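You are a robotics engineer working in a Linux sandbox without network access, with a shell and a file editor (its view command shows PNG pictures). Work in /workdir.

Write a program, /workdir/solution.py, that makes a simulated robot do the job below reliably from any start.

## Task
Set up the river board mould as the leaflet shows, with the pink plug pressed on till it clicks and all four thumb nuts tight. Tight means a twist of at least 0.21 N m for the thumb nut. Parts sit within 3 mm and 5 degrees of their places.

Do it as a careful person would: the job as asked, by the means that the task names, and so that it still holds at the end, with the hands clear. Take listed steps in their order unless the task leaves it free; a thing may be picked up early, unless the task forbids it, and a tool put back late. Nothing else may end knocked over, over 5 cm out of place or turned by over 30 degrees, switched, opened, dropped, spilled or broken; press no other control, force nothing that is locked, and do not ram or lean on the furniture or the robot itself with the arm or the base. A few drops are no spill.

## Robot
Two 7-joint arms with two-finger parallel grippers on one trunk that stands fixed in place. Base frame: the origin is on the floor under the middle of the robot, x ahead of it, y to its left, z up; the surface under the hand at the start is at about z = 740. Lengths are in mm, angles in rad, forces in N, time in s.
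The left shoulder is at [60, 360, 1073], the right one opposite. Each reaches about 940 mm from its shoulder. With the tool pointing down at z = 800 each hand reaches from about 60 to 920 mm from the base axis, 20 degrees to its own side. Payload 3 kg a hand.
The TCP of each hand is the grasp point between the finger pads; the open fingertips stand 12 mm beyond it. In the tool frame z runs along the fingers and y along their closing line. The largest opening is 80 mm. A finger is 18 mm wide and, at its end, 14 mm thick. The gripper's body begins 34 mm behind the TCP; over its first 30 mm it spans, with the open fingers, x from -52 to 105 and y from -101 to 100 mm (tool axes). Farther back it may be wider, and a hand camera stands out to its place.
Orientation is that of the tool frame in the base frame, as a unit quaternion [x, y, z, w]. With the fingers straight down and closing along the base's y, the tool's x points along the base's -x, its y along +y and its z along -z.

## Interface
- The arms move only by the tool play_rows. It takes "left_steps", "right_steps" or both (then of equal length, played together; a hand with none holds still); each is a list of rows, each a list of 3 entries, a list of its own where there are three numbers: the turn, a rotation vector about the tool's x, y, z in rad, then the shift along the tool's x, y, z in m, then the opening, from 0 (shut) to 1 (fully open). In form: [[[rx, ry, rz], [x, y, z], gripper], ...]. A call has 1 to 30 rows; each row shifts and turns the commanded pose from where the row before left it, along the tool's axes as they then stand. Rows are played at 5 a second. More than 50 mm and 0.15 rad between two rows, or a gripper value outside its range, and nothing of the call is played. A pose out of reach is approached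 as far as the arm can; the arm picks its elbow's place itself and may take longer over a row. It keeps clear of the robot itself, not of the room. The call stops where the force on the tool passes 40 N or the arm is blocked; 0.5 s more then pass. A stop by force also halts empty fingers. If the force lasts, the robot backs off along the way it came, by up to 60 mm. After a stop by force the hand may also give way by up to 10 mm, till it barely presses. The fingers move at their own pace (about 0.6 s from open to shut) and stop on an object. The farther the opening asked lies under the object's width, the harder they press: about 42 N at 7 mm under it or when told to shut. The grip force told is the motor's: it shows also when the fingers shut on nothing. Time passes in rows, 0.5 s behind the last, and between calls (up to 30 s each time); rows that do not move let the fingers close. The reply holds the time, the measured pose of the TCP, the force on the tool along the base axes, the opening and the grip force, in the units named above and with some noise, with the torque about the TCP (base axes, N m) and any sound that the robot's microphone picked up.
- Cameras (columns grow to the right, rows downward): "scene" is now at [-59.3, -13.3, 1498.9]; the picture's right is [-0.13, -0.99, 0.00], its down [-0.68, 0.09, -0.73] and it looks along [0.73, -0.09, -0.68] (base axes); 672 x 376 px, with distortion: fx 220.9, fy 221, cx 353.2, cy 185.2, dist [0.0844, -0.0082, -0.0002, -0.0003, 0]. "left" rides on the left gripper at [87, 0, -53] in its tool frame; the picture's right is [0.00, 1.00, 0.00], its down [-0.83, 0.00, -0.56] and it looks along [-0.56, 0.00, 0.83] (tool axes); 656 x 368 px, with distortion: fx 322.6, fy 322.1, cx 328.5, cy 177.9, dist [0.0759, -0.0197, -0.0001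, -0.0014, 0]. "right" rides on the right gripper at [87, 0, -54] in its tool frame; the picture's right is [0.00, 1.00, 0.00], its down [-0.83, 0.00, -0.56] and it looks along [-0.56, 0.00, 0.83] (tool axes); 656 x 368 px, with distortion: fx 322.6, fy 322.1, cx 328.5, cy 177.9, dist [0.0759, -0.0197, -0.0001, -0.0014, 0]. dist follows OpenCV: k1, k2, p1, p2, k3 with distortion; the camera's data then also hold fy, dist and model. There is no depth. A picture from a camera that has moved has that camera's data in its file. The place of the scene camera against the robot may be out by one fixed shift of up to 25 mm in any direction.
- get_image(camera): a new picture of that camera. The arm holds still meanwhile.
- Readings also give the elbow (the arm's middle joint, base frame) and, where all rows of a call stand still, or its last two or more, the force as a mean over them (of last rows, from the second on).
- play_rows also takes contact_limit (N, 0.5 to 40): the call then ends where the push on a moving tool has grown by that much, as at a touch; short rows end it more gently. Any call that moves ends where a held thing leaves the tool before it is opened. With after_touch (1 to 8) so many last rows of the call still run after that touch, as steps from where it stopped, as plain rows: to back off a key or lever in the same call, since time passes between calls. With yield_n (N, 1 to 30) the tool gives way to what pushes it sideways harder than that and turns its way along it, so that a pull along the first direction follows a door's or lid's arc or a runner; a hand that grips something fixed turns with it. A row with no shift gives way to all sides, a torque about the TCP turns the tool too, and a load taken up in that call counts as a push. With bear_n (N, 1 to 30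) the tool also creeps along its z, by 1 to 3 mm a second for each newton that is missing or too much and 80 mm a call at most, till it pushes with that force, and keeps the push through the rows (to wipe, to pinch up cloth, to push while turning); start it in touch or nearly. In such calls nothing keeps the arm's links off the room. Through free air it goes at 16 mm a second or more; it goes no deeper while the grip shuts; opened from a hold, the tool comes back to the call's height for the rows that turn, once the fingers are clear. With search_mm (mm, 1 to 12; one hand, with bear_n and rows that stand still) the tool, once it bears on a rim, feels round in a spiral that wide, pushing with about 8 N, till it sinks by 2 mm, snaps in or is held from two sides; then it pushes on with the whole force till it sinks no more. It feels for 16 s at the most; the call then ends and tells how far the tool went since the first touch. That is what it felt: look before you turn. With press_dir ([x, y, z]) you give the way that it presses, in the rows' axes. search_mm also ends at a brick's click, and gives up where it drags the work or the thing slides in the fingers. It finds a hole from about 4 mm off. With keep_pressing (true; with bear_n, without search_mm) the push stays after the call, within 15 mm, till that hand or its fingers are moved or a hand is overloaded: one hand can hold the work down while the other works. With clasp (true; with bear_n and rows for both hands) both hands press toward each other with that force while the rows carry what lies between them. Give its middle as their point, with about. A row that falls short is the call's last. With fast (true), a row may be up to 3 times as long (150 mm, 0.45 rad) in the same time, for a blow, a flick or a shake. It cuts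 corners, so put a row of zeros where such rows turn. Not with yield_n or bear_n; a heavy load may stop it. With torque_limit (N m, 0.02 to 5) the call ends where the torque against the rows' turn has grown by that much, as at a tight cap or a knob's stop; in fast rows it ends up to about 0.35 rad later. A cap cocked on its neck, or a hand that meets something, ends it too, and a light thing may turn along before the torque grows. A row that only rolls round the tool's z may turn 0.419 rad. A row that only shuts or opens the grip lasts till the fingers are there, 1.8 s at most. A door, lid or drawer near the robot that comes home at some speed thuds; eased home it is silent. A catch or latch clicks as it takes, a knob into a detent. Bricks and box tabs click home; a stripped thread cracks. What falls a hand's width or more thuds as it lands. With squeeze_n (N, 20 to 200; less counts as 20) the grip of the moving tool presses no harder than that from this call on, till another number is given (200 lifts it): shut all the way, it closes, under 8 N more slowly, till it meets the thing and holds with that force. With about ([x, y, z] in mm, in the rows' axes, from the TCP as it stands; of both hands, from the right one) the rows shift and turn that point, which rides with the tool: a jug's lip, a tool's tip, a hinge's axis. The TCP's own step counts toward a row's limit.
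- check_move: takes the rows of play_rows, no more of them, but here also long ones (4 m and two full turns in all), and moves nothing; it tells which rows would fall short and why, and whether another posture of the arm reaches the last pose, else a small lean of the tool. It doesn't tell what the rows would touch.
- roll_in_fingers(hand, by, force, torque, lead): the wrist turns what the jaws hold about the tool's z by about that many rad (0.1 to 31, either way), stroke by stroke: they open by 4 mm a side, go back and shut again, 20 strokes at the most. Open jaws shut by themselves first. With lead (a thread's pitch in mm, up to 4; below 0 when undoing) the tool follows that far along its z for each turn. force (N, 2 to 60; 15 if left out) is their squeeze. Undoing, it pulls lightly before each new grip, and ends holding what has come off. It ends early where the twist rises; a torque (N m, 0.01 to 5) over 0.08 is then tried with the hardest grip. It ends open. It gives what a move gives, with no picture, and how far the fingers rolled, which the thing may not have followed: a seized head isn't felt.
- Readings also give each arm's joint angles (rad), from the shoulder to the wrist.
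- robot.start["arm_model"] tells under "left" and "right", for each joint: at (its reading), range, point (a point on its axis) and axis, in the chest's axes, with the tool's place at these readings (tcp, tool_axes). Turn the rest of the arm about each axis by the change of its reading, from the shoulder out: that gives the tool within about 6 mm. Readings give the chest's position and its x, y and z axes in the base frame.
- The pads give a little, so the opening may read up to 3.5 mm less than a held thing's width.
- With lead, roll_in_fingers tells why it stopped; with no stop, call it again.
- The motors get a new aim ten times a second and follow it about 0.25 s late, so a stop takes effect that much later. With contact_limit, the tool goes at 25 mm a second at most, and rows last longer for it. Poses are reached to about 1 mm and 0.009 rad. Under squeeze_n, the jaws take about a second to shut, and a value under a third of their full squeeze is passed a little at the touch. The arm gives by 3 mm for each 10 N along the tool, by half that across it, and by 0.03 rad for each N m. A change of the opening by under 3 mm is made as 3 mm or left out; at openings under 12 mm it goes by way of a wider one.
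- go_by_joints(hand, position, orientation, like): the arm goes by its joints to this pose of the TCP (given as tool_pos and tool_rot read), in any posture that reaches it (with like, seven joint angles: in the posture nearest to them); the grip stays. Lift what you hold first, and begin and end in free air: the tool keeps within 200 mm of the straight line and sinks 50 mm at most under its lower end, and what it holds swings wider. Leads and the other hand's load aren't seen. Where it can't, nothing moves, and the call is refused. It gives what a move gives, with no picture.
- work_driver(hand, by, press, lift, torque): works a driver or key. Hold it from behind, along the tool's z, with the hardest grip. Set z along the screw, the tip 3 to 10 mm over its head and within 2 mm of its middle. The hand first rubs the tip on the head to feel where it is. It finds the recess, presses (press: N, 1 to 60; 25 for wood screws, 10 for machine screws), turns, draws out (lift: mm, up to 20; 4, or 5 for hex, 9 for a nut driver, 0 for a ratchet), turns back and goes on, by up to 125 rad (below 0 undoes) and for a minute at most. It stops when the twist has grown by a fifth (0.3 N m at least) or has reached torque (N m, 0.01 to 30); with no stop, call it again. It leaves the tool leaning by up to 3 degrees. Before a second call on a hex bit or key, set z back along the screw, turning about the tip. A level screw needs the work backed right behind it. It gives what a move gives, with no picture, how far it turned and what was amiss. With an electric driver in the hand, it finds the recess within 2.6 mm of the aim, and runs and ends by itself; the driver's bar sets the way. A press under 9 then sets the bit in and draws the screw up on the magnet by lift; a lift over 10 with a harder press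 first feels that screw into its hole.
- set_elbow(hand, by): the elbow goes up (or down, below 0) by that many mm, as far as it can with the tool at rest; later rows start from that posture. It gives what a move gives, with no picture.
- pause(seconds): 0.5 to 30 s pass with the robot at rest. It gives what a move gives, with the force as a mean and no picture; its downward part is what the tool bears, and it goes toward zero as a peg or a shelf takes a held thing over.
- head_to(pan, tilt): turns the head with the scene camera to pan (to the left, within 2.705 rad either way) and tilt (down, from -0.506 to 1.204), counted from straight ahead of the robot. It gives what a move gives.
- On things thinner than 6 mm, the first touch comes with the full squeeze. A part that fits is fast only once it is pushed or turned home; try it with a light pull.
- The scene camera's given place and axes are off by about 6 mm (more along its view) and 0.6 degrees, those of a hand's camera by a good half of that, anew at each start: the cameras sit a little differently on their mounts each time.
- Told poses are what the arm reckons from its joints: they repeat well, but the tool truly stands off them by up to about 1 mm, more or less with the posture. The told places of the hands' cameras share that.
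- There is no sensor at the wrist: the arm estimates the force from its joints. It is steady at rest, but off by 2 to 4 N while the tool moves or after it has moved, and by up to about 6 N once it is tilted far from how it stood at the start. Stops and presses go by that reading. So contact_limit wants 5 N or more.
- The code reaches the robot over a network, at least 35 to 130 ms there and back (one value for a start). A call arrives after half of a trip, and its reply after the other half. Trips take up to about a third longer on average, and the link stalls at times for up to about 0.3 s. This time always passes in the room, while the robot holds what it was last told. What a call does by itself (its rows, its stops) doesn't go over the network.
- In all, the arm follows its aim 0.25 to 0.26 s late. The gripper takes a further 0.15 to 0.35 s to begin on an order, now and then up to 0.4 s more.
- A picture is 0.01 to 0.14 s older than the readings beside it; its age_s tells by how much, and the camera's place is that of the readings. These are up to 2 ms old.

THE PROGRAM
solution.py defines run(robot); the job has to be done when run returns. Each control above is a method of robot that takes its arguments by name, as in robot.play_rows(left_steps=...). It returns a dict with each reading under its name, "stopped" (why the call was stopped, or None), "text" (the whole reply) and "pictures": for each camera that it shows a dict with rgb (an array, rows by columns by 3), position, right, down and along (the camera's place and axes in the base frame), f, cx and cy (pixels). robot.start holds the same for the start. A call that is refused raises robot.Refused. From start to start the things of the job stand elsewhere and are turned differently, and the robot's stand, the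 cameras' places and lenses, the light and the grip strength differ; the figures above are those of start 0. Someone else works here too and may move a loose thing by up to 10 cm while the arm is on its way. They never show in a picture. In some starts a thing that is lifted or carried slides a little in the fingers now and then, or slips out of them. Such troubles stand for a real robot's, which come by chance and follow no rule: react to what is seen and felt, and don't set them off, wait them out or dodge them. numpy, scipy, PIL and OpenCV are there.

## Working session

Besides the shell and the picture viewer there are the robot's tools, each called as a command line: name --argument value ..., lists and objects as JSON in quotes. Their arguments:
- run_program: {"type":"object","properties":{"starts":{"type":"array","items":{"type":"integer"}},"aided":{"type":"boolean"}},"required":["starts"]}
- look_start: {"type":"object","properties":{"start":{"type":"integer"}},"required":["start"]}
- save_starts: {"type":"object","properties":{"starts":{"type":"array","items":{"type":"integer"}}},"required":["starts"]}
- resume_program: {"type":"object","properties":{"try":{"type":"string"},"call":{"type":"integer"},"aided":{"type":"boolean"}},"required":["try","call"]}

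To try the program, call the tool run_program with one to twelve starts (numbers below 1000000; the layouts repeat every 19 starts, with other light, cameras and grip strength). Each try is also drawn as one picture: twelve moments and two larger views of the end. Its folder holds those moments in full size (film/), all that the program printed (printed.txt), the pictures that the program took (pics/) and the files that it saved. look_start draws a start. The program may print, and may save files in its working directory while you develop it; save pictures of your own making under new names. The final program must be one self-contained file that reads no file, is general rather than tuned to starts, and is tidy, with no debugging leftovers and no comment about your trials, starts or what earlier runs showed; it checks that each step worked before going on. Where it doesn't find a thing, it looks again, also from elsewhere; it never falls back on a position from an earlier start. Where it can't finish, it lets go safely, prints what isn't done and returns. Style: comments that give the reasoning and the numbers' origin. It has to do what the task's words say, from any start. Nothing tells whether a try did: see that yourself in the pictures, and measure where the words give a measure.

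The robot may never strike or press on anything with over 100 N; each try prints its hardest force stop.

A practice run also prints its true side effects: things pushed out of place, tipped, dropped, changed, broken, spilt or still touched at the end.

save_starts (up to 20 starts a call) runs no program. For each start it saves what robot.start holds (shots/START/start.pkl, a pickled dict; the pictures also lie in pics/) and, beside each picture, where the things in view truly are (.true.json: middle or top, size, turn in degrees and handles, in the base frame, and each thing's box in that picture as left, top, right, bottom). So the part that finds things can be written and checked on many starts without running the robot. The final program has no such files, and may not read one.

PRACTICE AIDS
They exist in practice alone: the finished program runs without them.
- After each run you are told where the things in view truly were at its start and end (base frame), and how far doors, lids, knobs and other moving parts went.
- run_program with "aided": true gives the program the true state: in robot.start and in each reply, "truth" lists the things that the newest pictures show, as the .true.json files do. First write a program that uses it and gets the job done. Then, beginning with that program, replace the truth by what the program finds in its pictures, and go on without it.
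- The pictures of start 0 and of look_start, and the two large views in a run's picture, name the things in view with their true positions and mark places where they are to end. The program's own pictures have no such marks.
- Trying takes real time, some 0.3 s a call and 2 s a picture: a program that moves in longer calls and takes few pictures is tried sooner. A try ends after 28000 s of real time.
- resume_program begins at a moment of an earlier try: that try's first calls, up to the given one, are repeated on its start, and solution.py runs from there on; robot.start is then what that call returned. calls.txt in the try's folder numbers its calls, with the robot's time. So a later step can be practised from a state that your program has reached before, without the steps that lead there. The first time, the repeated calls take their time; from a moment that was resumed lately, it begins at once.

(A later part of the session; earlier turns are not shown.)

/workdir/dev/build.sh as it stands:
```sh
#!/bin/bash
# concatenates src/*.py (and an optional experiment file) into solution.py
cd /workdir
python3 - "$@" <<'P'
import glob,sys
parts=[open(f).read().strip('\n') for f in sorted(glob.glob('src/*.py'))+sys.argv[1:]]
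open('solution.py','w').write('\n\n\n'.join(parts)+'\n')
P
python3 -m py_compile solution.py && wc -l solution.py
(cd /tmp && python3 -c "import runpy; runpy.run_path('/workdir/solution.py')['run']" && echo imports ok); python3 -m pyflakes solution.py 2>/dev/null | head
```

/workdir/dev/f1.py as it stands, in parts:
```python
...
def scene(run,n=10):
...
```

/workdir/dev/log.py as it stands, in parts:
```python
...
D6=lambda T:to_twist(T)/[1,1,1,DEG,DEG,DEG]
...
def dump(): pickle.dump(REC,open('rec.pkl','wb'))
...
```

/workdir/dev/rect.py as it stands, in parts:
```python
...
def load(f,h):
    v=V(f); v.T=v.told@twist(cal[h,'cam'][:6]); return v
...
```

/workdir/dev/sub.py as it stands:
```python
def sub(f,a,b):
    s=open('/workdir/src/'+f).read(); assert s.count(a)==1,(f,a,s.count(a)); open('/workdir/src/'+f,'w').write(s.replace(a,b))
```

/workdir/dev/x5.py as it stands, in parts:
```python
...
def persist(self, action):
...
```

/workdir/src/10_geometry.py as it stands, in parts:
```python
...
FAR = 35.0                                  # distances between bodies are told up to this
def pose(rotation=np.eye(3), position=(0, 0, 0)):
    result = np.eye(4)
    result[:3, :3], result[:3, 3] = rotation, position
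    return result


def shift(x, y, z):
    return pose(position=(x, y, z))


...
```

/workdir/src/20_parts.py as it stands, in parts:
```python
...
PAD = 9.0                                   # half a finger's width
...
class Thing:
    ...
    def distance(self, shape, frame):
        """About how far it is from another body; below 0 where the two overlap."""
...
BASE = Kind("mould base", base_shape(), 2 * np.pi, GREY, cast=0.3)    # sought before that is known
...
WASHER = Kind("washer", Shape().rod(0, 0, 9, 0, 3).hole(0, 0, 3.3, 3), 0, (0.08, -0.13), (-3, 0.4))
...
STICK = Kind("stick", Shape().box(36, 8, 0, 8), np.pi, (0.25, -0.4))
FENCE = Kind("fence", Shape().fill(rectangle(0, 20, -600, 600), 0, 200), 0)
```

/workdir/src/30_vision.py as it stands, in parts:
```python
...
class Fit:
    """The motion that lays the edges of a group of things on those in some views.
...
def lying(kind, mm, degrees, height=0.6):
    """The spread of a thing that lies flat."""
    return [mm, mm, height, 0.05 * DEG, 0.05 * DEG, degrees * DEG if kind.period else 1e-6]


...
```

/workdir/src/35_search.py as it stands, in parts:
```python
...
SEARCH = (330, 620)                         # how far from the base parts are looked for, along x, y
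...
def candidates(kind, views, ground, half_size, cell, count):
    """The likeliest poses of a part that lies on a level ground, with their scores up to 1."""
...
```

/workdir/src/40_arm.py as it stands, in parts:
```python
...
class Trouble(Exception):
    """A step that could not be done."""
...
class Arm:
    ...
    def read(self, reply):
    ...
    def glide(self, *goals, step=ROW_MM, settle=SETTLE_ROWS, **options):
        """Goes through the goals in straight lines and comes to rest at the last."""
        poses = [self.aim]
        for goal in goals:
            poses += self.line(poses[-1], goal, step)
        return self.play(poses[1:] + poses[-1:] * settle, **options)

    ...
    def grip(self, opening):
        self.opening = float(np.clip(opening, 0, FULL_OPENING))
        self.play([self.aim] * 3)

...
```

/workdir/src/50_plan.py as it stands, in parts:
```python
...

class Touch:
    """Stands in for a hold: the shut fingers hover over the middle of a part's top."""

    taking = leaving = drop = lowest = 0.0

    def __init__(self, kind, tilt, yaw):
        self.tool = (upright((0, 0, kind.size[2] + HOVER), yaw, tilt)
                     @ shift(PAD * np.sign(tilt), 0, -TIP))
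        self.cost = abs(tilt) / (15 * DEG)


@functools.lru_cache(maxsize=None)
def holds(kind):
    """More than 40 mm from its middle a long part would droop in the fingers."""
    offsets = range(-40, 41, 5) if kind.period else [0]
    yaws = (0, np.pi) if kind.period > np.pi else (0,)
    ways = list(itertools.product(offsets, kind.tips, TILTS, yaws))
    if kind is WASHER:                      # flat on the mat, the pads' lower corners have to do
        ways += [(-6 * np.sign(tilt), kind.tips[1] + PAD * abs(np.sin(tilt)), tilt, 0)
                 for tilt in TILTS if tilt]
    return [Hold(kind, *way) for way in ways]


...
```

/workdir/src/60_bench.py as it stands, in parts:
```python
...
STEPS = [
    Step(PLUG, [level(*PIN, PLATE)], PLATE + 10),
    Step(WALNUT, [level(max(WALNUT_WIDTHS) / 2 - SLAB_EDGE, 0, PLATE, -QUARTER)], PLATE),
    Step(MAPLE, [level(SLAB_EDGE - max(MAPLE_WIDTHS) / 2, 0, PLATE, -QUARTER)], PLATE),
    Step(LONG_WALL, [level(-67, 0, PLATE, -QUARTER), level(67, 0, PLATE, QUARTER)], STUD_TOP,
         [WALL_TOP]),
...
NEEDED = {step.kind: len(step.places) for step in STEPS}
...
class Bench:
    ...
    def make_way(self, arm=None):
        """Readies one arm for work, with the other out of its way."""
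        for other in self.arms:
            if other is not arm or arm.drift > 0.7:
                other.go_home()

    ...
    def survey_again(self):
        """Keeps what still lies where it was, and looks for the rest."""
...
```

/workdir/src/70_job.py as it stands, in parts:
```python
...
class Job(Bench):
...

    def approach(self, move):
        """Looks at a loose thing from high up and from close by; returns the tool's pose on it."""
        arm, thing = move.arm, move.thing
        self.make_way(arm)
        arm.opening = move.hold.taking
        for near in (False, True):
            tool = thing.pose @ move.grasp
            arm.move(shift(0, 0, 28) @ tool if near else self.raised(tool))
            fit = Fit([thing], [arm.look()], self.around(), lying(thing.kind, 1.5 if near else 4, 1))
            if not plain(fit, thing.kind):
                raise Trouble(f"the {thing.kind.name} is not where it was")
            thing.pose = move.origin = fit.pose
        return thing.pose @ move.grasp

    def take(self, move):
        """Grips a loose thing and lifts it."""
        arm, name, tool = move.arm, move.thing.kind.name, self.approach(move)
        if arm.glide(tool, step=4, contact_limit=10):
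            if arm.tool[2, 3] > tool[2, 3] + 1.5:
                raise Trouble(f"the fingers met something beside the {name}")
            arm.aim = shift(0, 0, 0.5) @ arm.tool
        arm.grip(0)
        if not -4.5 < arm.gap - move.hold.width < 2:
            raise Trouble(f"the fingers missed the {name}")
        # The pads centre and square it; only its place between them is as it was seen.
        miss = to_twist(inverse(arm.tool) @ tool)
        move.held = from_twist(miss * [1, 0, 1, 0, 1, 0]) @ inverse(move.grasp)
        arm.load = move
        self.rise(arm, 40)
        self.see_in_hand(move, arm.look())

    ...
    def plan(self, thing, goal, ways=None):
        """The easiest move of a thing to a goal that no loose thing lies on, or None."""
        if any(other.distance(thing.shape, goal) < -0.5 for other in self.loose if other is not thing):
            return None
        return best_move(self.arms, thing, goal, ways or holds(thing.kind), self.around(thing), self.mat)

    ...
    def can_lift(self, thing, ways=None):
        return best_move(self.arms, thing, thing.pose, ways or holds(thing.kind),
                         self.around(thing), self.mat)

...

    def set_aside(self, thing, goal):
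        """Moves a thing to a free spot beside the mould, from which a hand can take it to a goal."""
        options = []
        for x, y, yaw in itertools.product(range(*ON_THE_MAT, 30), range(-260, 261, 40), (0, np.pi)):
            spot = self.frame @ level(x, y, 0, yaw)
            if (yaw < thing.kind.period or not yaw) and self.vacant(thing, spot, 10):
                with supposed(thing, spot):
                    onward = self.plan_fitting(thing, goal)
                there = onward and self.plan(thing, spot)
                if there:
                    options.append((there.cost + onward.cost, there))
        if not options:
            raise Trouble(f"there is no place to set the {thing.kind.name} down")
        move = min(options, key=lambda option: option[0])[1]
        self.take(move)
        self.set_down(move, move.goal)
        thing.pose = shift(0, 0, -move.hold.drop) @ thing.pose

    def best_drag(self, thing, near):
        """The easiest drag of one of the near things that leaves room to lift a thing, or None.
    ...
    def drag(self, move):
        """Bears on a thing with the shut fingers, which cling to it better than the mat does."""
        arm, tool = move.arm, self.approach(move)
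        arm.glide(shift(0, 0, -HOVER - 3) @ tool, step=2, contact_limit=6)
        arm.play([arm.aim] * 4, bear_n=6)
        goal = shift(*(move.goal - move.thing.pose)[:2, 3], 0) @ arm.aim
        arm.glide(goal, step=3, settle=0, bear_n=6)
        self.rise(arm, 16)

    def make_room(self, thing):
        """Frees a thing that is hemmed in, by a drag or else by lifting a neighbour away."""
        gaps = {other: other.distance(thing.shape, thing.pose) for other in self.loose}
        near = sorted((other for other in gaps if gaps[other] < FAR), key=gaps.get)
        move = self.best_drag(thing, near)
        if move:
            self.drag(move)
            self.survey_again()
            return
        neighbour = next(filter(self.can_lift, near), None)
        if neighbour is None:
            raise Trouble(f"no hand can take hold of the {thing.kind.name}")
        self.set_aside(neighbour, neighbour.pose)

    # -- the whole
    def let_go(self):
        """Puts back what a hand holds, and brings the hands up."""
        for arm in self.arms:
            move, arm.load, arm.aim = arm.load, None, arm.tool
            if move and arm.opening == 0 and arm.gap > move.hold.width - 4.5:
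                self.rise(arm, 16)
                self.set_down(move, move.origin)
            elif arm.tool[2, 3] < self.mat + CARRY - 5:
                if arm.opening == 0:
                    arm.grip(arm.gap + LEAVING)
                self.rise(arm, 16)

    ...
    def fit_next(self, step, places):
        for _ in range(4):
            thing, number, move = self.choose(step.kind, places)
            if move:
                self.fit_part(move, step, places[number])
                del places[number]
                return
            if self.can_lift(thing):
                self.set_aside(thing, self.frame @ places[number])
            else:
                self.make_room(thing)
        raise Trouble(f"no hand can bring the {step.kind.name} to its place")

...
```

```bash
cd /workdir; grep -n "^# stock\|^#    \|image" runs/025_start10/log.txt | sed -n '1,60p' | cut -c1-420 | grep -v image; sed -n 56,100p runs/025_start10/log.txt | grep -n image; cat dev/f3.py | head -40; python3 - <<'P'
import pickle
r=pickle.load(open('/workdir/runs/025_start10/rec.pkl','rb'))
print([v['id'] for v in r['views']][:40]); print(r['views'][20]['truth'][:2])
P
```

```text
27:# stock 216s [ 692.28 -154.41  751.64    0.     -0.     -1.85] {} [-1.69 -0.39 -0.88 -0.15  0.23  0.07] [-0.02 -0.65  2.92  0.16 -0.1  -0.13]
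28:#    long[45,186,0,180] long[45,-186,0,0] mapl[20,-250,0,0] waln[20,249,0,0] clam[90,371,8,0] clam[90,-370,8,0] end [115,315,0,0] end [115,-315,0,0] pres[-35,315,0,0] pres[-35,-315,0,0] plug[130,-70,0,0] thum[-15,432,1,0] thum[-15,-432,0,0] thum[-38,373,1,0] thum[-38,-372,0,0] wash[55,-429,8,0] wash[120,-429,8,0] wash[55,429,9,0] wash[120,428,9,0] stic[55,-429,0,2] stic[120,-429,0,2] stic[55,429,0,2] stic[120,428,
84:# stock 17s [ 692.53 -154.41  751.64    0.      0.     -1.82] {} [-1.69 -0.39 -0.88 -0.15  0.23  0.07] [-0.02 -0.65  2.92  0.16 -0.1  -0.13]
85:#    long[45,185,0,180] long[44,-186,1,0] mapl[21,-248,1,0] waln[13,245,0,0] clam[90,370,8,0] clam[90,-370,8,0] end [115,315,0,0] end [114,-315,1,0] pres[-35,315,0,0] pres[-35,-315,0,0] plug[130,-70,0,0] thum[-15,431,1,0] thum[-15,-431,0,0] thum[-38,372,1,0] thum[-39,-372,0,0] wash[54,-428,9,0] wash[155,-426,7,0] wash[55,428,8,0] wash[120,428,8,0] stic[55,-429,0,2] stic[120,-429,0,2] stic[55,429,0,2] stic[120,428,
230:# stock 16s [ 692.33 -154.53  751.64    0.      0.     -1.86] {} [-1.69 -0.39 -0.88 -0.15  0.23  0.07] [-0.02 -0.65  2.92  0.16 -0.1  -0.13]
231:#    long[45,186,1,-180] long[45,-186,0,0] clam[90,370,9,0] clam[90,-370,8,0] end [115,315,0,0] end [115,-315,0,0] pres[-35,315,0,0] pres[-35,-315,1,0] thum[-15,431,1,0] thum[-15,-431,0,0] thum[-38,372,1,0] thum[-38,-372,0,0] wash[55,-428,9,0] wash[155,-423,7,0] wash[55,428,9,0] wash[120,428,8,0] stic[55,-428,0,2] stic[120,-428,0,2] stic[55,429,0,2] stic[120,429,0,2] stic[149,-426,0,8] fenc[210,0,0,0] fenc[0,545,
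2:47 image right
7:51 image right
16:57 image right
18:59 image right
20:61 image right
24:65 image left
26:67 image left
28:69 image left
34:72 image right
37:74 image right
42:78 image right
__name__='x'; exec(open('/workdir/dev/f1.py').read()); exec(open('/workdir/dev/mc.py').read().split('\n',1)[1])
K={k.name:k for k in [BASE,STICK,FENCE,*NEEDED]}
class Stop(Exception): pass
def g(s,m): s.m=m; raise Stop
Job.grasp=g
def steps(j,kind,places):
    B=inverse(j.frame)
    for _ in range(4):
        t0=time.time()
        try: j.fit_next(next(s for s in STEPS if s.kind is kind),places)
        except Stop:
            m=j.m; print('  ',m.thing.kind.name,D6(B@m.origin),'->',D6(B@m.goal),m.arm.name,m.hold.x,m.hold.tilt/DEG,D6(m.cant)[3],'%.0fs'%(time.time()-t0),flush=True); m.thing.pose=shift(0,0,-m.hold.drop)@m.goal
            if m.seat is not None: break
        except Trouble as e: print('  FAIL',e); break
def state(run):
    s,R,arms,V=scene(run); f=[f for f in R['fits'] if f['by']=='grasp'][-1]
    j=mkjob(s); j.arms=[arms['right'],arms['left']]; T=[Thing(K[n],p) for n,p in f['others']]; B=T[0].pose
    j.fixed=[t for t in T if t.kind in(STICK,FENCE)]; T=[t for t in T if t not in j.fixed]
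    j.mould=[t for t in T if abs((inverse(B)@t.pose)[1,3])<130]; j.loose=[t for t in T if t not in j.mould]
    return j,V
if 'a' in sys.argv[1]:
    j,V=state('23_5'); j.loose.append(Thing(BAR,level(744,33,752,-2*DEG))); steps(j,BAR,[level(0,55,56)])
    j.loose[-1].pose=j.frame@level(0,175,0); steps(j,BAR,[level(0,55,56)])
    j.loose.pop(); j.mould=[t for t in j.mould if t.kind not in(BAR,BLOCK)]; j.loose.append(Thing(BLOCK,j.frame@level(-10,215,0))); steps(j,BLOCK,[level(0,55,40)])
if 'b' in sys.argv[1]:
  ims=[]
  for run in('23_7','23_6'):
    j,V=state(run); views=[v() for v in V[-12:]]; t0=time.time()
    t=find_fallen(MAPLE,views,j.frame,j.mould+j.loose); print(run,t and D6(inverse(j.frame)@t.pose),time.time()-t0)
    if t: ims+=[draw(views[k],j.mould+j.loose+[t],1,[t]) for k in(-5,-4)]; j.loose.append(t); steps(j,MAPLE,list(STEPS[2].places))
  if ims: save(ims,2)
[3, 5, 7, 9, 11, 13, 17, 19, 21, 23, 25, 27, 29, 37, 39, 45, 47, 51, 57, 59, 61, 65, 67, 69, 72, 74, 78, 80, 82, 92, 94, 98, 100, 102, 110, 113, 115, 119, 121, 123]
[{'name': 'mould base', 'centre': [692.0, -154.0, 792.0], 'size': [280.0, 160.0, 81.0], 'yaw': -92.0, 'tilt': 0, 'foot_top_z': [752.0, 833.0]}, {'name': 'long wall', 'centre': [743.0, 30.0, 770.0], 'size': [280.0, 20.0, 36.0], 'yaw': 178.0, 'tilt': 0, 'foot_top_z': [752.0, 788.0]}]
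```

```bash
cd /workdir; cat dev/f1.py | head -30; python3 - <<'P'
import pickle
for s in (10,13):
  r=pickle.load(open(f'/workdir/runs/025_start{s}/rec.pkl','rb'))
  for v in r['views'][14:24]+r['views'][-2:]:
    print(v['id'],[ (t['centre'],t['tilt']) for t in v['truth'] if 'washer' in t['name'] and t['centre'][1]<-400])
P
```

```text
exec(open('/workdir/dev/off.py').read())
def scene(run,n=10):
    d='/workdir/runs/%03d_start%s'%(int(run.split('_')[0]),run.split('_')[1]); s=int(run.split('_')[1])
    R=pickle.load(open(d+'/rec.pkl','rb')); arms=mkarms(s); views=[]
    fs=[f for f in sorted(glob.glob(d+'/pics/*t.png')) if '/000_' not in f]
    assert len(fs)==len(R['views'])
    ids={v['id']:v['arm'] for v in R['views']}
    for f in R['fits']:
        for i,m,_ in f['views']: arms[ids[i]].mount=m
    for f,r in list(zip(fs,R['views'])):
        a=arms[r['arm']]; a.tool=r['tool']; a.gap=r['gap']
        views.append(lambda a=a,r=r,f=f:(setattr(a,'tool',r['tool']),setattr(a,'gap',r['gap']),View(a,dict(r['meta'],rgb=np.array(Image.open(f).convert('RGB')))))[2])
    return s,R,arms,views
if __name__=='__main__':
  ims=[]
  for run in sys.argv[1:]:
    s,R,arms,V=scene(run); views=[v() for v in V[-10:]]
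    base=Thing(BASE,truebase(s)); base.pose=Fit([base],views,[],lying(BASE,2,1)).pose; known=[base]
    for k in LARGE+SMALL: known+=find(k,NEEDED[k],views,base.pose,known)
    for k in LARGE+SMALL:
        for _ in range(NEEDED[k]-sum(t.kind is k for t in known)):
            t0=time.time(); t=find_fallen(k,views,base.pose,known)
            print(run,k.name,t and D6(inverse(base.pose)@t.pose),t and round(Fit([t],views,known,lying(k,.3,.3)).support,2),'%.0fs'%(time.time()-t0),flush=True)
            if not t: break
            known.append(t)
            v=min(views,key=lambda v:norm(v.project(t.pose[:3,3])-v.centre)); im=draw(v,known,2,[t]); c=np.clip((v.project(t.pose[:3,3])*2).astype(int),130,[1312-130,736-130])
            ims.append(im[c[1]-130:c[1]+130,c[0]-130:c[0]+130])
  save(ims,5)
39 [([798.0, -586.0, 761.0], 0)]
45 [([798.0, -586.0, 761.0], 0)]
47 [([733.0, -584.0, 761.0], 0), ([798.0, -586.0, 761.0], 0)]
51 [([799.0, -587.0, 879.0], 1)]
57 [([733.0, -584.0, 761.0], 0), ([837.0, -585.0, 753.0], 0)]
59 [([733.0, -584.0, 761.0], 0), ([837.0, -585.0, 753.0], 0)]
61 []
65 []
67 []
69 []
613 [([839.0, -582.0, 753.0], 0)]
615 [([839.0, -582.0, 753.0], 0)]
40 [([819.0, -607.0, 761.0], 0)]
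46 [([819.0, -607.0, 761.0], 0)]
48 [([754.0, -605.0, 761.0], 0), ([819.0, -607.0, 761.0], 0)]
52 [([819.0, -607.0, 880.0], 1)]
58 [([754.0, -605.0, 761.0], 0), ([857.0, -604.0, 753.0], 0)]
60 [([754.0, -605.0, 761.0], 0), ([857.0, -604.0, 753.0], 0)]
62 []
66 []
68 []
70 []
204 []
206 []
```

```bash
cd /workdir; cat > dev/g1.py <<'P'
__name__='x'; exec(open('/workdir/dev/f1.py').read())
for run,ids in (('25_10',(57,59,61,65,67,69)),('25_13',(58,60,62,66,68,70))):
    s,R,arms,V=scene(run); views=[v() for v,r in zip(V,R['views']) if r['id'] in ids]
    f=[f for f in R['fits'] if f['by']=='approach'][0]; B=[p for n,p in f['others'] if n=='mould base'][0]
    for h in (8,0):
        for score,frame in candidates(WASHER,views,B@shift(0,0,h),SEARCH,2,10):
            if score<.45: continue
            fit=Fit([Thing(WASHER,frame)],views,[],lying(WASHER,1.5,1,1.5))
            st=candidates(STICK,views,shift(*fit.pose[:2,3],B[2,3]),(6,6),1,1)
            print(run,h,D6(inverse(B)@frame)[:3],'%.2f'%score,D6(inverse(B)@fit.pose)[:3],'%.2f'%fit.support,fit.views,fit.count,[(round(float(a),2),D6(inverse(B)@b)[[0,1,5]]) for a,b in st])
P
python3 dev/g1.py
```

```text
25_10 8 [  56. -428.    8.] 0.80 [  54.91 -428.01    9.22] 1.00 2 85 [(0.53, array([  54.91, -428.01,    1.85]))]
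25_10 8 [ 56. 428.   8.] 0.76 [ 55.38 428.02   8.14] 0.96 2 84 [(0.52, array([ 55.38, 428.02,   1.85]))]
25_10 8 [ 154. -426.    8.] 0.75 [ 155.25 -425.15    6.34] 0.81 2 77 [(0.17, array([ 149.25, -425.34,    8.15]))]
25_10 8 [120. 428.   8.] 0.74 [120.66 428.02   7.75] 0.93 2 78 [(0.53, array([120.66, 428.02,   1.85]))]
25_10 8 [ 44. 556.   8.] 0.65 [ 44. 556.   8.] 0.00 0 0 [(0.46, array([ 41.16, 550.91, 121.5 ]))]
25_10 8 [ 32. 570.   8.] 0.63 [ 32. 570.   8.] 0.00 0 0 [(0.49, array([ 26.2 , 563.81, 108.91]))]
25_10 8 [104. 586.   8.] 0.63 [104. 586.   8.] 0.00 0 0 [(0.32, array([ 98.07, 583.81,  58.53]))]
25_10 8 [ 52. 542.   8.] 0.62 [ 52. 542.   8.] 0.00 0 0 [(0.5, array([ 47.16, 536.84, 115.21]))]
25_10 8 [  48. -554.    8.] 0.62 [  48. -554.    8.] 0.00 0 0 [(0.5, array([  41.91, -551.2 ,   90.02]))]
25_10 8 [  92. -590.    8.] 0.60 [  92. -590.    8.] 0.00 0 0 [(0.37, array([  89.97, -589.07,  121.5 ]))]
25_10 0 [ 160. -426.    0.] 0.81 [ 159.12 -425.02    1.08] 0.99 2 77 [(0.11, array([ 162.28, -429.92,  140.4 ]))]
25_10 0 [ 58. 428.   0.] 0.67 [ 58.63 427.1    0.05] 0.72 2 85 [(0.52, array([ 54.6 , 427.97,   1.85]))]
25_10 0 [126. 428.   0.] 0.66 [126.29 427.04  -0.8 ] 0.83 2 78 [(0.52, array([120.26, 427.85,   1.85]))]
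25_10 0 [  58. -426.    0.] 0.66 [  58.48 -426.79    0.46] 0.81 2 85 [(0.53, array([  55.52, -427.89,    1.85]))]
25_10 0 [ 56. 548.   0.] 0.64 [ 56. 548.  -0.] 0.00 0 0 [(0.33, array([ 60.16, 543.13,  45.93]))]
25_10 0 [108. 568.   0.] 0.64 [107.8  568.18  -0.26] 0.00 0 0 [(0.43, array([112.99, 562.34,  64.83]))]
25_10 0 [110. 596.   0.] 0.64 [110. 596.   0.] 0.00 0 0 [(0.3, array([112.13, 592.07,  52.23]))]
25_10 0 [ 36. 578.   0.] 0.63 [ 36. 578.   0.] 0.00 0 0 [(0.37, array([ 30.2 , 571.81,  96.31]))]
25_10 0 [ 48. 564.   0.] 0.63 [ 48. 564.  -0.] 0.00 0 0 [(0.44, array([ 44.87, 567.9 ,  58.53]))]
25_10 0 [  52. -562.    0.] 0.62 [  52. -562.    0.] 0.00 0 0 [(0.37, array([  46.16, -567.19,  178.18]))]
25_13 8 [ 56. 428.   8.] 0.77 [ 54.94 427.84   8.68] 0.97 2 84 [(0.52, array([ 54.94, 427.84,   1.46]))]
25_13 8 [  56. -428.    8.] 0.77 [  55.31 -428.11    8.43] 1.00 2 85 [(0.51, array([  55.31, -428.11,    1.46]))]
25_13 8 [120. 428.   8.] 0.75 [120.16 427.81   8.73] 0.97 2 78 [(0.5, array([120.16, 427.81,   1.46]))]
25_13 8 [ 154. -426.    8.] 0.71 [ 154.78 -425.13    5.99] 0.81 2 77 [(0.17, array([ 148.93, -431.28,  165.2 ]))]
25_13 8 [ 42. 562.   8.] 0.62 [ 42. 562.   8.] 0.00 0 0 [(0.49, array([ 36.15, 555.85, 108.52]))]
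25_13 8 [  30. -534.    8.] 0.61 [  30. -534.    8.] 0.00 0 0 [(0.54, array([  23.87, -529.15,   77.03]))]
25_13 8 [ 94. 614.   8.] 0.60 [ 94. 614.   8.] 0.00 0 0 [(0.3, array([ 88.  , 613.85,  58.14]))]
25_13 8 [-242.  164.    8.] 0.59 [-242.42  161.26   11.29] 0.34 1 44 [(0.23, array([-245.54,  166.18,   32.95]))]
25_13 8 [ 40. 428.   8.] 0.59 [ 40.27 429.02   6.23] 0.48 2 85 [(0.28, array([ 43.3 , 428.1 ,   1.46]))]
25_13 8 [108. 574.   8.] 0.58 [108. 574.   8.] 0.00 0 0 [(0.34, array([103.1 , 569.87,  51.84]))]
25_13 0 [ 160. -424.    0.] 0.83 [ 158.81 -424.67    0.47] 1.00 2 77 [(0.09, array([ 160.96, -430.62,  133.71]))]
25_13 0 [ 58. 428.   0.] 0.67 [ 57.95 426.96   0.59] 0.77 2 84 [(0.52, array([ 54.93, 427.88,   1.46]))]
25_13 0 [126. 428.   0.] 0.64 [125.12 426.9    0.23] 0.79 2 78 [(0.5, array([120.09, 427.78,   1.46]))]
25_13 0 [  58. -426.   -0.] 0.63 [  58.66 -426.91   -0.03] 0.84 2 85 [(0.53, array([  54.69, -428.02,    1.46]))]
25_13 0 [  34. -542.    0.] 0.62 [  34. -542.    0.] 0.00 0 0 [(0.35, array([  35.87, -536.95,  121.11]))]
25_13 0 [ 46. 570.   0.] 0.62 [ 46. 570.   0.] 0.00 0 0 [(0.35, array([ 40.16, 563.85,  95.92]))]
25_13 0 [ 242. -226.    0.] 0.59 [ 242. -226.    0.] 0.00 0 0 [(0.25, array([ 236.05, -228.15,    1.46]))]
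25_13 0 [ 56. 556.   0.] 0.59 [ 56. 556.   0.] 0.00 0 0 [(0.39, array([ 54.87, 560.97,  51.84]))]
25_13 0 [ 76. 586.   0.] 0.59 [ 76. 586.   0.] 0.00 0 0 [(0.35, array([ 70.05, 583.85,  58.14]))]
25_13 0 [ 42. 428.   0.] 0.59 [ 44.53 426.89  -1.13] 0.59 2 86 [(0.32, array([ 49.5 , 428.02,   1.46]))]
```

```bash
cd /workdir; head -c 1500 dev/x4.py; echo ------; head -c 1500 dev/x6.py; echo -----; cat dev/sub.py; sed -n 148,156p runs/025_start13/calls.txt | cut -c1-160; sed -n 208,218p runs/025_start13/log.txt | cut -c1-200
```

```text
def work(s):
    s.survey(); s.doubtful=False
    for t in [t for k in (PLUG,LONG_WALL,END_WALL,BLOCK,NUT,WASHER) for t in s.loose if t.kind is k]:
        m=s.plan(t,t.pose,last=False)
        if not m: continue
        try:
            s.grasp(m); a=m.arm
            if RNG.random()<.5:
                P=a.line(a.aim,shift(0,0,40)@a.aim,8); P+=a.line(P[-1],s.raised(P[-1]),20); P+=P[-1:]*2
                k=int(RNG.integers(3,8)); note('LIFT drop',t.kind.name,k); drop_along(a,P,k)
            else:
                s.rise(a,40); sg=np.sign((inverse(s.frame)@t.pose)[1,3]); back=a.aim
                a.move(shift(0,50*sg,0)@back)
                P=a.line(a.aim,shift(0,-100*sg,0)@a.aim,25); note('CARRY drop',t.kind.name); drop_along(a,P,0)
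            s.rise(a,5)
        except Trouble as e: s.let_go()
    s.look_over(LOOKS)
Job.work=work
------
def work(s):
    views=[s.find_base()]; b=s.mould[0]; b.pose=b.pose@turn(0,0,wrap(yaw_of(b.pose),np.pi)-yaw_of(b.pose))
    T=s.robot.start['truth']; tb=[t for t in (T['things'] if isinstance(T,dict) else T) if t['name']=='mould base'][0]
    B=b.pose=level(*tb['centre'][:2],752,(tb['yaw']+90)*DEG)
    for a,kind,x,y,dx,dy,f in((s.arms[0],MAPLE,20,-249,0,20,6),(s.arms[0],BLOCK,-35,-315,0,20,10),(s.arms[1],WALNUT,20,249,0,-20,12),(s.arms[1],NUT,-38,372,-20,0,6),(s.arms[1],BLOCK,-35,315,-25,0,6)):
        s.make_way(a); a.opening=0
        tool=B@upright((x,y,kind.size[2]+TIP),-a.side*np.pi/2)
        a.move(s.raised(tool),shift(0,0,6)@tool); a.glide(shift(0,0,-3)@tool,step=2,contact_limit=6)
        a.play([a.aim]*4,bear_n=f)
        a.play(a.line(a.aim,shift(*B[:2,:2]@[dx,dy],0)@a.aim,3),bear_n=f)
        s.rise(a,10)
    s.make_way(); s.robot.get_image(camera='scene')
Job.work=work
-----
def sub(f,a,b):
    s=open('/workdir/src/'+f).read(); assert s.count(a)==1,(f,a,s.count(a)); open('/workdir/src/'+f,'w').write(s.replace(a,b))
148 392.6 s play_rows
149 392.6 s get_image
150 395.9 s play_rows
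151 399.8 s play_rows
152 399.9 s get_image
153 403.5 s play_rows
154 403.6 s get_image
155 406.8 s play_rows
156 406.9 s get_image
149 image right
  fit 34 <genexpr> maple slab 1 sup 0.41 n 53 [-0.01  0.39  0.02 -0.04 -0.   -0.14] +- [0.2  0.19 0.18 0.3  0.14 0.2 ] 0.0s
  fit 35 <genexpr> maple slab 1 sup 0.96 n 59 [ 4.94  0.18  3.52  0.03  0.35 -0.98] +- [0.44 0.08 0.16 0.5  0.22 0.09] 0.0s
# held [ 5.82  0.17  2.66  0.03  0.7  -0.98] sup 0.41 0.96
150 play {right: 16} t 395.9 [ 701.7 -199.7  885.7] F [ 1.1 -0.9 -2.5] J [-0.   0.6  0.3]  gap 20.5 0.0 stopped in row 13 (right hand): the held thing left the tool; the commanded pose is now the meas
# TROUBLE fit_part the part slipped out of the right hand
151 play {right: 17} t 399.8 [ 602.3 -443.7  972.6] F [ 1.8 -2.2 -2.5] J [-0.1  0.2 -0. ]  gap 79.9 0.1  
152 image right
153 play {right: 15} t 403.5 [ 640.4 -534.   972.9] F [-1.5  1.  -2.5] J [-0.3  0.3  0. ]  gap 79.9 0.1  
154 image right
155 play {right: 13} t 406.8 [ 650.7 -324.9  979.1] F [-1.5  0.  -3.4] J [-0.2  0.1  0.2]  gap 79.9 0.0  
```

```bash
cd /workdir; cp -r src dev/src_025; cat > /tmp/e.py <<'P'
exec(open('/workdir/dev/sub.py').read())
sub('50_plan.py','''def holds(kind):
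    """More than 40 mm from its middle a long part would droop in the fingers."""
    offsets = range(-40, 41, 5) if kind.period else [0]
''','''def holds(kind, farthest=40):
    """More than 40 mm from its middle a long part may droop, so that is only a last resort."""
    offsets = [x for x in range(-farthest, farthest + 1, 5)
               if not x or (kind.period and abs(x) + PAD < kind.size[0] / 2)]
''')
sub('70_job.py','''        arm, name, tool = move.arm, move.thing.kind.name, self.approach(move)
        if arm.glide(tool, step=4, contact_limit=10):
            if arm.tool[2, 3] > tool[2, 3] + 1.5:
                raise Trouble(f"the fingers met something beside the {name}")
            arm.aim = shift(0, 0, 0.5) @ arm.tool
        arm.grip(0)
        if not -4.5 < arm.gap - move.hold.width < 2:
            raise Trouble(f"the fingers missed the {name}")
''','''        arm, tool = move.arm, self.approach(move)
        if arm.glide(tool, step=4, contact_limit=10):
            if arm.tool[2, 3] > tool[2, 3] + 1.5:
                self.lose(move.thing, "the fingers met something beside the")
            arm.aim = shift(0, 0, 0.5) @ arm.tool
        arm.grip(0)
        if not move.hold.holding(arm.gap):
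            self.lose(move.thing, "the fingers missed the")
''')
sub('70_job.py','''    def approach(self, move):''','''    def lose(self, thing, what_happened):
        """Forgets where a thing seemed to lie, so that the next look has to find it anew."""
        self.loose.remove(thing)
        raise Trouble(f"{what_happened} {thing.kind.name}")

    def approach(self, move):''')
sub('50_plan.py','''

class Touch:''','''
    def holding(self, gap):
        """Whether shut fingers have the part; the pads give by up to 3.5 mm."""
        return -4.5 < gap - self.width < 2


class Touch:''')
sub('70_job.py','''    def set_aside(self, thing, goal):''','''    def set_aside(self, thing, goal, ways=None):''')
sub('70_job.py','''there = onward and self.plan(thing, spot)''','''there = onward and self.plan(thing, spot, ways)''')
sub('70_job.py','''    def make_room(self, thing):
        """Frees a thing that is hemmed in, by a drag or else by lifting a neighbour away."""
        gaps = {other: other.distance(thing.shape, thing.pose) for other in self.loose}
        near = sorted((other for other in gaps if gaps[other] < FAR), key=gaps.get)
        move = self.best_drag(thing, near)
        if move:
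            self.drag(move)
            self.survey_again()
            return
        neighbour = next(filter(self.can_lift, near), None)
        if neighbour is None:
            raise Trouble(f"no hand can take hold of the {thing.kind.name}")
        self.set_aside(neighbour, neighbour.pose)
''','''    def make_room(self, thing, goal):
        """Frees a thing that is hemmed in: by a drag, a hold near its end or moving a neighbour."""
        gaps = {other: other.distance(thing.shape, thing.pose) for other in self.loose}
        near = sorted((other for other in gaps if gaps[other] < FAR), key=gaps.get)
        move, near_its_end = self.best_drag(thing, near), holds(thing.kind, 65)
        if move:
            self.drag(move)
            self.survey_again()
        elif self.can_lift(thing, near_its_end):
            self.set_aside(thing, goal, near_its_end)
        else:
            neighbour = next(filter(self.can_lift, near), None)
            if neighbour is None:
                raise Trouble(f"no hand can take hold of the {thing.kind.name}")
            self.set_aside(neighbour, neighbour.pose)
''')
sub('70_job.py','''                self.make_room(thing)''','''                self.make_room(thing, self.frame @ places[number])''')
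sub('70_job.py','''arm.gap > move.hold.width - 4.5:''','''move.hold.holding(arm.gap):''')
P
python3 /tmp/e.py; sed -i 's/before=lambda s,t,g,\*c:note(.==== STAGE.,t.kind.name,c)/before=lambda s,t,g,*c:note("==== STAGE",t.kind.name,len(c))/' dev/x3.py; grep -n STAGE dev/x3.py
python3 - <<'P'
import pickle,sys
__name__='x'; exec(open('/workdir/dev/f1.py').read())
s,R,arms,V=scene('25_13')
f=[f for f in R['fits'] if f['by']=='approach' and f['group'][0][0]=='maple slab'][-1]
print(len(f['others']),[n for n,p in f['others']])
st=dict(things=f['others'],mounts={h:a.mount for h,a in arms.items()},start={k:v for k,v in pickle.load(open('/workdir/shots/13/start.pkl','rb')).items() if k in('arm_model','chest position','left_joint angles','right_joint angles')})
pickle.dump(st,open('/workdir/dev/k25_13.pkl','wb'))
P
grep -n gains runs/025_start13/log.txt
```

```text
7:wrapm(Job,'set_aside',before=lambda s,t,g,*c:note("==== STAGE",t.kind.name,len(c)),after=lambda s,r,t,g,*c:note('staged',inverse(s.frame)@t.pose,STATE['dt']))
27 ['mould base', 'plug', 'walnut slab', 'long wall', 'long wall', 'clamp bar', 'clamp bar', 'end wall', 'end wall', 'press block', 'press block', 'thumb nut', 'thumb nut', 'thumb nut', 'thumb nut', 'washer', 'washer', 'washer', 'washer', 'stick', 'stick', 'stick', 'stick', 'stick', 'fence', 'fence', 'fence']
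26:# gains [0.98 0.95 0.92] [1.06 1.05 1.07]
```

```bash
cd /workdir; cat > dev/x8.py <<'P'
def _run(robot):
    st=pickle.load(open('/workdir/dev/k25_13.pkl','rb')); first=st['start']
    robot.start=dict(robot.start); now={h:robot.start[h+'_joint angles'] for h in('left','right')}
    robot.start.update(arm_model=first['arm_model']); robot.start.setdefault('chest position',first['chest position']); robot.start.setdefault('text','')
    STATE['last']=robot.start
    job=Job(robot); K={k.name:k for k in [BASE,STICK,FENCE,*NEEDED]}
    for a,g in zip(job.arms,([0.98,0.95,0.92],[1.06,1.05,1.07])):
        a.mount=st['mounts'][a.name]; a.first_joints=list(first[a.name+'_joint angles']); a.gain=np.array(g,np.float32)
    T=[Thing(K[n],p) for n,p in st['things']]
    job.mould=T[:3]; job.fixed=[t for t in T if t.kind in(STICK,FENCE)]; job.loose=[t for t in T[3:] if t not in job.fixed]; job.fences=np.array([210,545,545.])
    try:
        for step in STEPS[2:4]:
            places=list(step.places)
            while places: job.persist(lambda: job.fit_next(step,places))
    except Trouble as e: print('FAILED',e)
    job.make_way()
P
dev/build.sh dev/log.py dev/x3.py dev/x8.py
```

```text
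1744 solution.py
imports ok
```

resume_program --try "025_start13" --call 150 --aided true

```text
start 13: the program ran to its end; ended at 670 s after 113 calls; force stops 1, the hardest at 40 N; side effects: none; picture: runs/026_start13/film.png
truly, at the start (base frame, mm): mould base middle [709.0, -176.0, 792.0], turned -91.0 degrees; long wall middle [759.0, 9.0, 770.0], turned 179.0 degrees; end wall middle [832.0, 136.0, 770.0], turned -91.0 degrees; walnut slab middle [736.0, 72.0, 762.0], turned -1.0 degrees; press block middle [682.0, 140.0, 760.0], turned -91.0 degrees; clamp bar middle [809.0, 192.0, 765.0], turned -91.0 degrees; long wall middle [750.0, -363.0, 770.0], turned -1.0 degrees; end wall middle [817.0, -494.0, 770.0], turned -91.0 degrees; maple slab middle [723.0, -426.0, 762.0], turned 179.0 degrees; press block middle [667.0, -490.0, 760.0], turned -91.0 degrees; clamp bar middle [790.0, -548.0, 765.0], turned -91.0 degrees; thick washer middle [775.0, 251.0, 761.0], turned -91.0 degrees; thick washer middle [840.0, 249.0, 761.0], turned -91.0 degrees; thick washer middle [754.0, -605.0, 761.0], turned -91.0 degrees; thick washer middle [819.0, -607.0, 761.0], turned -91.0 degrees; thumb nut middle [681.0, 197.0, 760.0], turned -1.0 degrees
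truly, at the end (base frame, mm): mould base middle [710.0, -176.0, 792.0], turned -91.0 degrees; long wall middle [643.0, -175.0, 790.0], turned -92.0 degrees; end wall middle [832.0, 136.0, 770.0], turned -91.0 degrees; walnut slab middle [675.0, -176.0, 782.0], turned -91.0 degrees; press block middle [682.0, 140.0, 760.0], turned -91.0 degrees; clamp bar middle [809.0, 192.0, 765.0], turned -91.0 degrees; long wall middle [777.0, -178.0, 790.0], turned 89.0 degrees; end wall middle [817.0, -494.0, 770.0], turned -91.0 degrees; maple slab middle [744.0, -176.0, 782.0], turned 89.0 degrees; press block middle [667.0, -490.0, 760.0], turned -91.0 degrees; clamp bar middle [790.0, -548.0, 765.0], turned -91.0 degrees; thick washer middle [754.0, -605.0, 761.0], turned -91.0 degrees; thumb nut middle [681.0, 197.0, 760.0], turned -1.0 degrees; thumb nut middle [705.0, 255.0, 760.0], turned -1.0 degrees; thumb nut middle [662.0, -547.0, 760.0], turned -1.0 degrees; thumb nut middle [684.0, -606.0, 760.0], turned -1.0 degrees
```

```bash
cd /workdir; cat runs/026_start13/printed.txt; grep "^#" runs/026_start13/log.txt | cut -c1-200
```

```text
# stock 121s [ 709.73 -175.7   751.63   -0.      0.     -1.39] {} [-1.21  2.38 -3.01 -0.51 -0.09 -0.1 ] [ 0.61 -3.19 -2.25 -0.08 -0.41  0.39]
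#    long[45,186,0,180] long[45,-186,0,0] clam[90,370,8,0] clam[90,-370,8,0] end [115,315,0,0] end [114,-315,0,0] pres[-35,315,0,0] pres[-36,-315,0,0] thum[-15,431,0,0] thum[-38,372,0,0] thum[-39,-372
# ==== STAGE maple slab 1
# held [ 0.31  0.31 -1.08 -0.02 -0.4   0.03] sup 0.88 0.90
# staged [-50. 260.   0.  -0.   0. 180.] 38.06
# ==== maple slab [-50. 260.] -> [34.2  0. ] right [-10.     3.15  19.  ] [88.61 -0.    0.  ] 296.78
# held [ 0.05  0.13 -0.43 -0.03 -0.2  -0.  ] sup 0.98 0.98
# held [ 0.02  0.13 -0.4  -0.04 -0.21 -0.01] sup 1.00 1.00
# held [-0.    0.11 -0.38 -0.04 -0.19 -0.01] sup 1.00 1.00
# lowered True rise 0.0 [ 0.28  0.05  0.85 -0.14 -0.12 -0.07]
# checked True maple slab [-0.08  0.51 -0.08  0.   -0.   -0.14] sup 1.00
# ==== long wall [  45. -186.] -> [67.  0.] right [ 0.  0. 35.] [88.53  0.    0.  ] 322.5
# held [-0.95  0.05  0.52  0.01  0.25 -0.07] sup 1.00 1.00
# held [-1.02  0.05  0.55  0.02  0.25 -0.07] sup 1.00 1.00
# held [-1.05  0.05  0.59  0.03  0.25 -0.07] sup 1.00 1.00
# wiggle at 94.0 moved [ 0.1 -0.2 -5.1] F [-1.4 -0.8 -2.9]
# lowered True rise 61.0 [ 0.25 -0.17  0.69  0.07 -0.19  0.01]
# checked True long wall [-0.34 -0.73  0.6  -0.    0.   -0.08] sup 0.99
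# ==== long wall [ 45. 186.] -> [-67.   0.] right [10.48 -0.   34.95] [88.57 -0.   -5.  ] 355.52
# held [ 0.59  0.17  1.34 -0.01  0.4   0.04] sup 1.00 1.00
# held [0.81 0.19 5.53 0.01 1.69 0.14] sup 0.51 1.00
# held [0.82 0.18 5.56 0.01 1.69 0.14] sup 1.00 1.00
# wiggle at 98.3 moved [ 0.   0.8 -4. ] F [-0.8 -1.1 -3.2]
# lowered True rise 61.0 [-0.66 -0.57  0.9  -0.04  0.26 -0.16]
# checked True long wall [ 0.58  0.22  0.33  0.   -0.   -0.26] sup 0.99
# END 402.4
```

```bash
cd /workdir; awk 'length>100{print FILENAME":"FNR": "length": "$0}' src/*.py; python3 - <<'P'
import ast,re,glob
src='\n'.join(open(f).read() for f in sorted(glob.glob('/workdir/src/*.py')))
t=ast.parse(src)
names=set()
for n in ast.walk(t):
    if isinstance(n,(ast.FunctionDef,ast.ClassDef)): names.add(n.name)
    if isinstance(n,ast.Attribute) and isinstance(n.ctx,ast.Store): names.add(n.attr)
    if isinstance(n,ast.Name) and isinstance(n.ctx,ast.Store): names.add(n.id)
    if isinstance(n,ast.arg): names.add(n.arg)
loads=set()
for n in ast.walk(t):
    if isinstance(n,ast.Attribute) and isinstance(n.ctx,ast.Load): loads.add(n.attr)
    if isinstance(n,ast.Name) and isinstance(n.ctx,ast.Load): loads.add(n.id)
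print('unused',names-loads)
for f in ast.walk(t):
    if isinstance(f,ast.FunctionDef):
        st={n.id for n in ast.walk(f) if isinstance(n,ast.Name) and isinstance(n.ctx,ast.Store)}|{a.arg for a in f.args.args}
        ld={n.id for n in ast.walk(f) if isinstance(n,ast.Name) and isinstance(n.ctx,ast.Load)}
        if st-ld-{'_','self'}: print(f.name,st-ld-{'_','self'})
P
grep -n "\.doubt\b\|\.count\b\|\.cost\b" src/*.py | cut -c1-120 | head -30
```

```text
src/20_parts.py:68: 105:     shape = Shape().rod(0, 0, 8.6 if squeezed else 9, 0, 39.6, top=False, slack=0.5 if squeezed else 0.2)
src/30_vision.py:102: 105:         """From 0 to 1 at each peak of the strength: a strong edge counts little more than a fair one."""
src/30_vision.py:208: 103:                 ((0, number), np.c_[rate, p.jacobian], *p.nearest(width)) for number, p, rate in seen])
src/30_vision.py:263: 101:             thing.pose = shift(0, 0, twists[-1, 2]) @ frame @ from_twist(twists[blocks.index(thing)])
src/35_search.py:20: 101:         weight = (view.contains(pixels) * norm(points - view.camera[:3, 3], axis=2) ** -4)[..., None]
src/35_search.py:65: 106:     return [Thing(kind, frame @ turn(0, 0, yaw)) for yaw in ((0, np.pi) if kind.period > np.pi else (0,))]
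src/35_search.py:76: 102:         for score, frame in candidates(kind, views, mat @ shift(0, 0, height), SEARCH, 2, count + 14):
src/35_search.py:91: 122:                for score, frame in candidates(kind, views, mat @ shift(0, 0, height), SEARCH, 3 if kind.period else 2, 12)
src/40_arm.py:56: 102:         x, y, z = np.einsum("...ij,...i->j...", tools[..., :3, :3], self.shoulder - tools[..., :3, 3])
src/60_bench.py:75: 104:                 views.append(arm.look_at(point, distance, -arm.side * (yaw + turned) * DEG, tilt * DEG))
src/60_bench.py:79: 105:         """The head camera shows the base to within 50 mm; a hand's then tells its height by its size."""
src/60_bench.py:104: 101:             colours = np.vstack([view.sample(view.project(spots))[view.contains(view.project(spots))]
src/60_bench.py:138: 107:                 self.loose += filter(None, [find_fallen(kind, views, self.frame, self.mould + self.loose)])
src/60_bench.py:153: 106:                 self.move_mould(level(*fit.pose[:2, 3], self.mat, yaw_of(fit.pose)) @ inverse(self.frame))
src/60_bench.py:164: 104:                 self.loose += find(kind, self.missing(kind), views, self.frame, self.mould + self.loose)
src/70_job.py:21: 104:         stopped = arm.play(arm.line(arm.aim, clear, 8) + arm.line(clear, top, 20) + [top] * SETTLE_ROWS)
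src/70_job.py:40: 101:             fit = Fit([thing], [arm.look()], self.around(), lying(thing.kind, 1.5 if near else 4, 1))
src/70_job.py:82: 109:         fit = Fit(self.mould, views, self.around(), [1.5, 1.5, 0.5, 0.03 * DEG, 0.03 * DEG, 0.4 * DEG], near)
src/70_job.py:129: 105:         return (self.in_grooves(goal, fit) if move.thing.kind is END_WALL else goal) @ inverse(move.held)
src/70_job.py:167: 104:         """The arm gives by 3 mm for each 10 N, so 30 N want 9 mm beyond the seat, and some to spare."""
src/70_job.py:206: 102:         """Measures where a thing has come to lie, and tells whether that is near enough to its place.
src/70_job.py:218: 105:         return plain(fit, kind) and (not limits or all(np.less((x, y + yaw * kind.size[0] / 2), limits)))
src/70_job.py:253: 103:         if any(other.distance(thing.shape, goal) < -0.5 for other in self.loose if other is not thing):
src/70_job.py:255: 105:         return best_move(self.arms, thing, goal, ways or holds(thing.kind), self.around(thing), self.mat)
src/70_job.py:267: 103:         """The easiest move of the best pairing of parts with places; None where it needs two moves."""
src/70_job.py:271: 103:         moves = [[self.plan_fitting(thing, self.frame @ place) for place in places] for thing in parts]
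src/70_job.py:280: 101:         """Moves a thing to a free spot beside the mould, from which a hand can take it to a goal."""
src/70_job.py:282: 101:         for x, y, yaw in itertools.product(range(*ON_THE_MAT, 30), range(-260, 261, 40), (0, np.pi)):
src/70_job.py:399: 102:             if thing.kind not in (BLOCK, WASHER) and not plain(fit, thing.kind):    # those are hidden
unused {'run', '_', 'force'}
src/30_vision.py:81:        self.view, self.count, self.points, self.local = view, len(points), points, edges[:, 0]
src/30_vision.py:90:        self.strength = np.zeros((self.count, len(self.offsets)), np.float32)
src/30_vision.py:91:        if self.count:
src/30_vision.py:110:        rows, best = np.arange(self.count), merit[:, 2:-2].argmax(axis=1) + 2
src/30_vision.py:180:        self.support, self.count, self.views = 0.0, 0, 0
src/30_vision.py:183:            self.twist, self.doubt = twists[0], doubts[0]
src/30_vision.py:195:                    for number, p in profiles if p.count]
src/30_vision.py:211:            self.support, self.count = found @ sharp / sharp.sum(), len(found)
src/30_vision.py:212:            self.views = len({p.view for _, p, _ in seen if p.count > 15})
src/30_vision.py:250:            if p.count:
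src/50_plan.py:30:        self.cost = abs(x) / 40 + abs(tilt) / (15 * DEG) + abs(tip - kind.tips[0]) / 6 + 3 * slant
src/50_plan.py:45:        self.cost = abs(tilt) / (15 * DEG)
src/50_plan.py:76:        self.cost, self.arm, self.hold, self.thing = cost, arm, hold, thing
src/50_plan.py:97:        options += [(hold.cost + takes[0][0] + leaves[0][0], arm, hold, takes, leaves)
src/70_job.py:272:        costs = np.array([[move.cost if move else 10 for move in row] for row in moves])
src/70_job.py:289:                    options.append((there.cost + onward.cost, there))
src/70_job.py:318:                        options.append((lift.cost + drag.cost + length / 40, drag))
```

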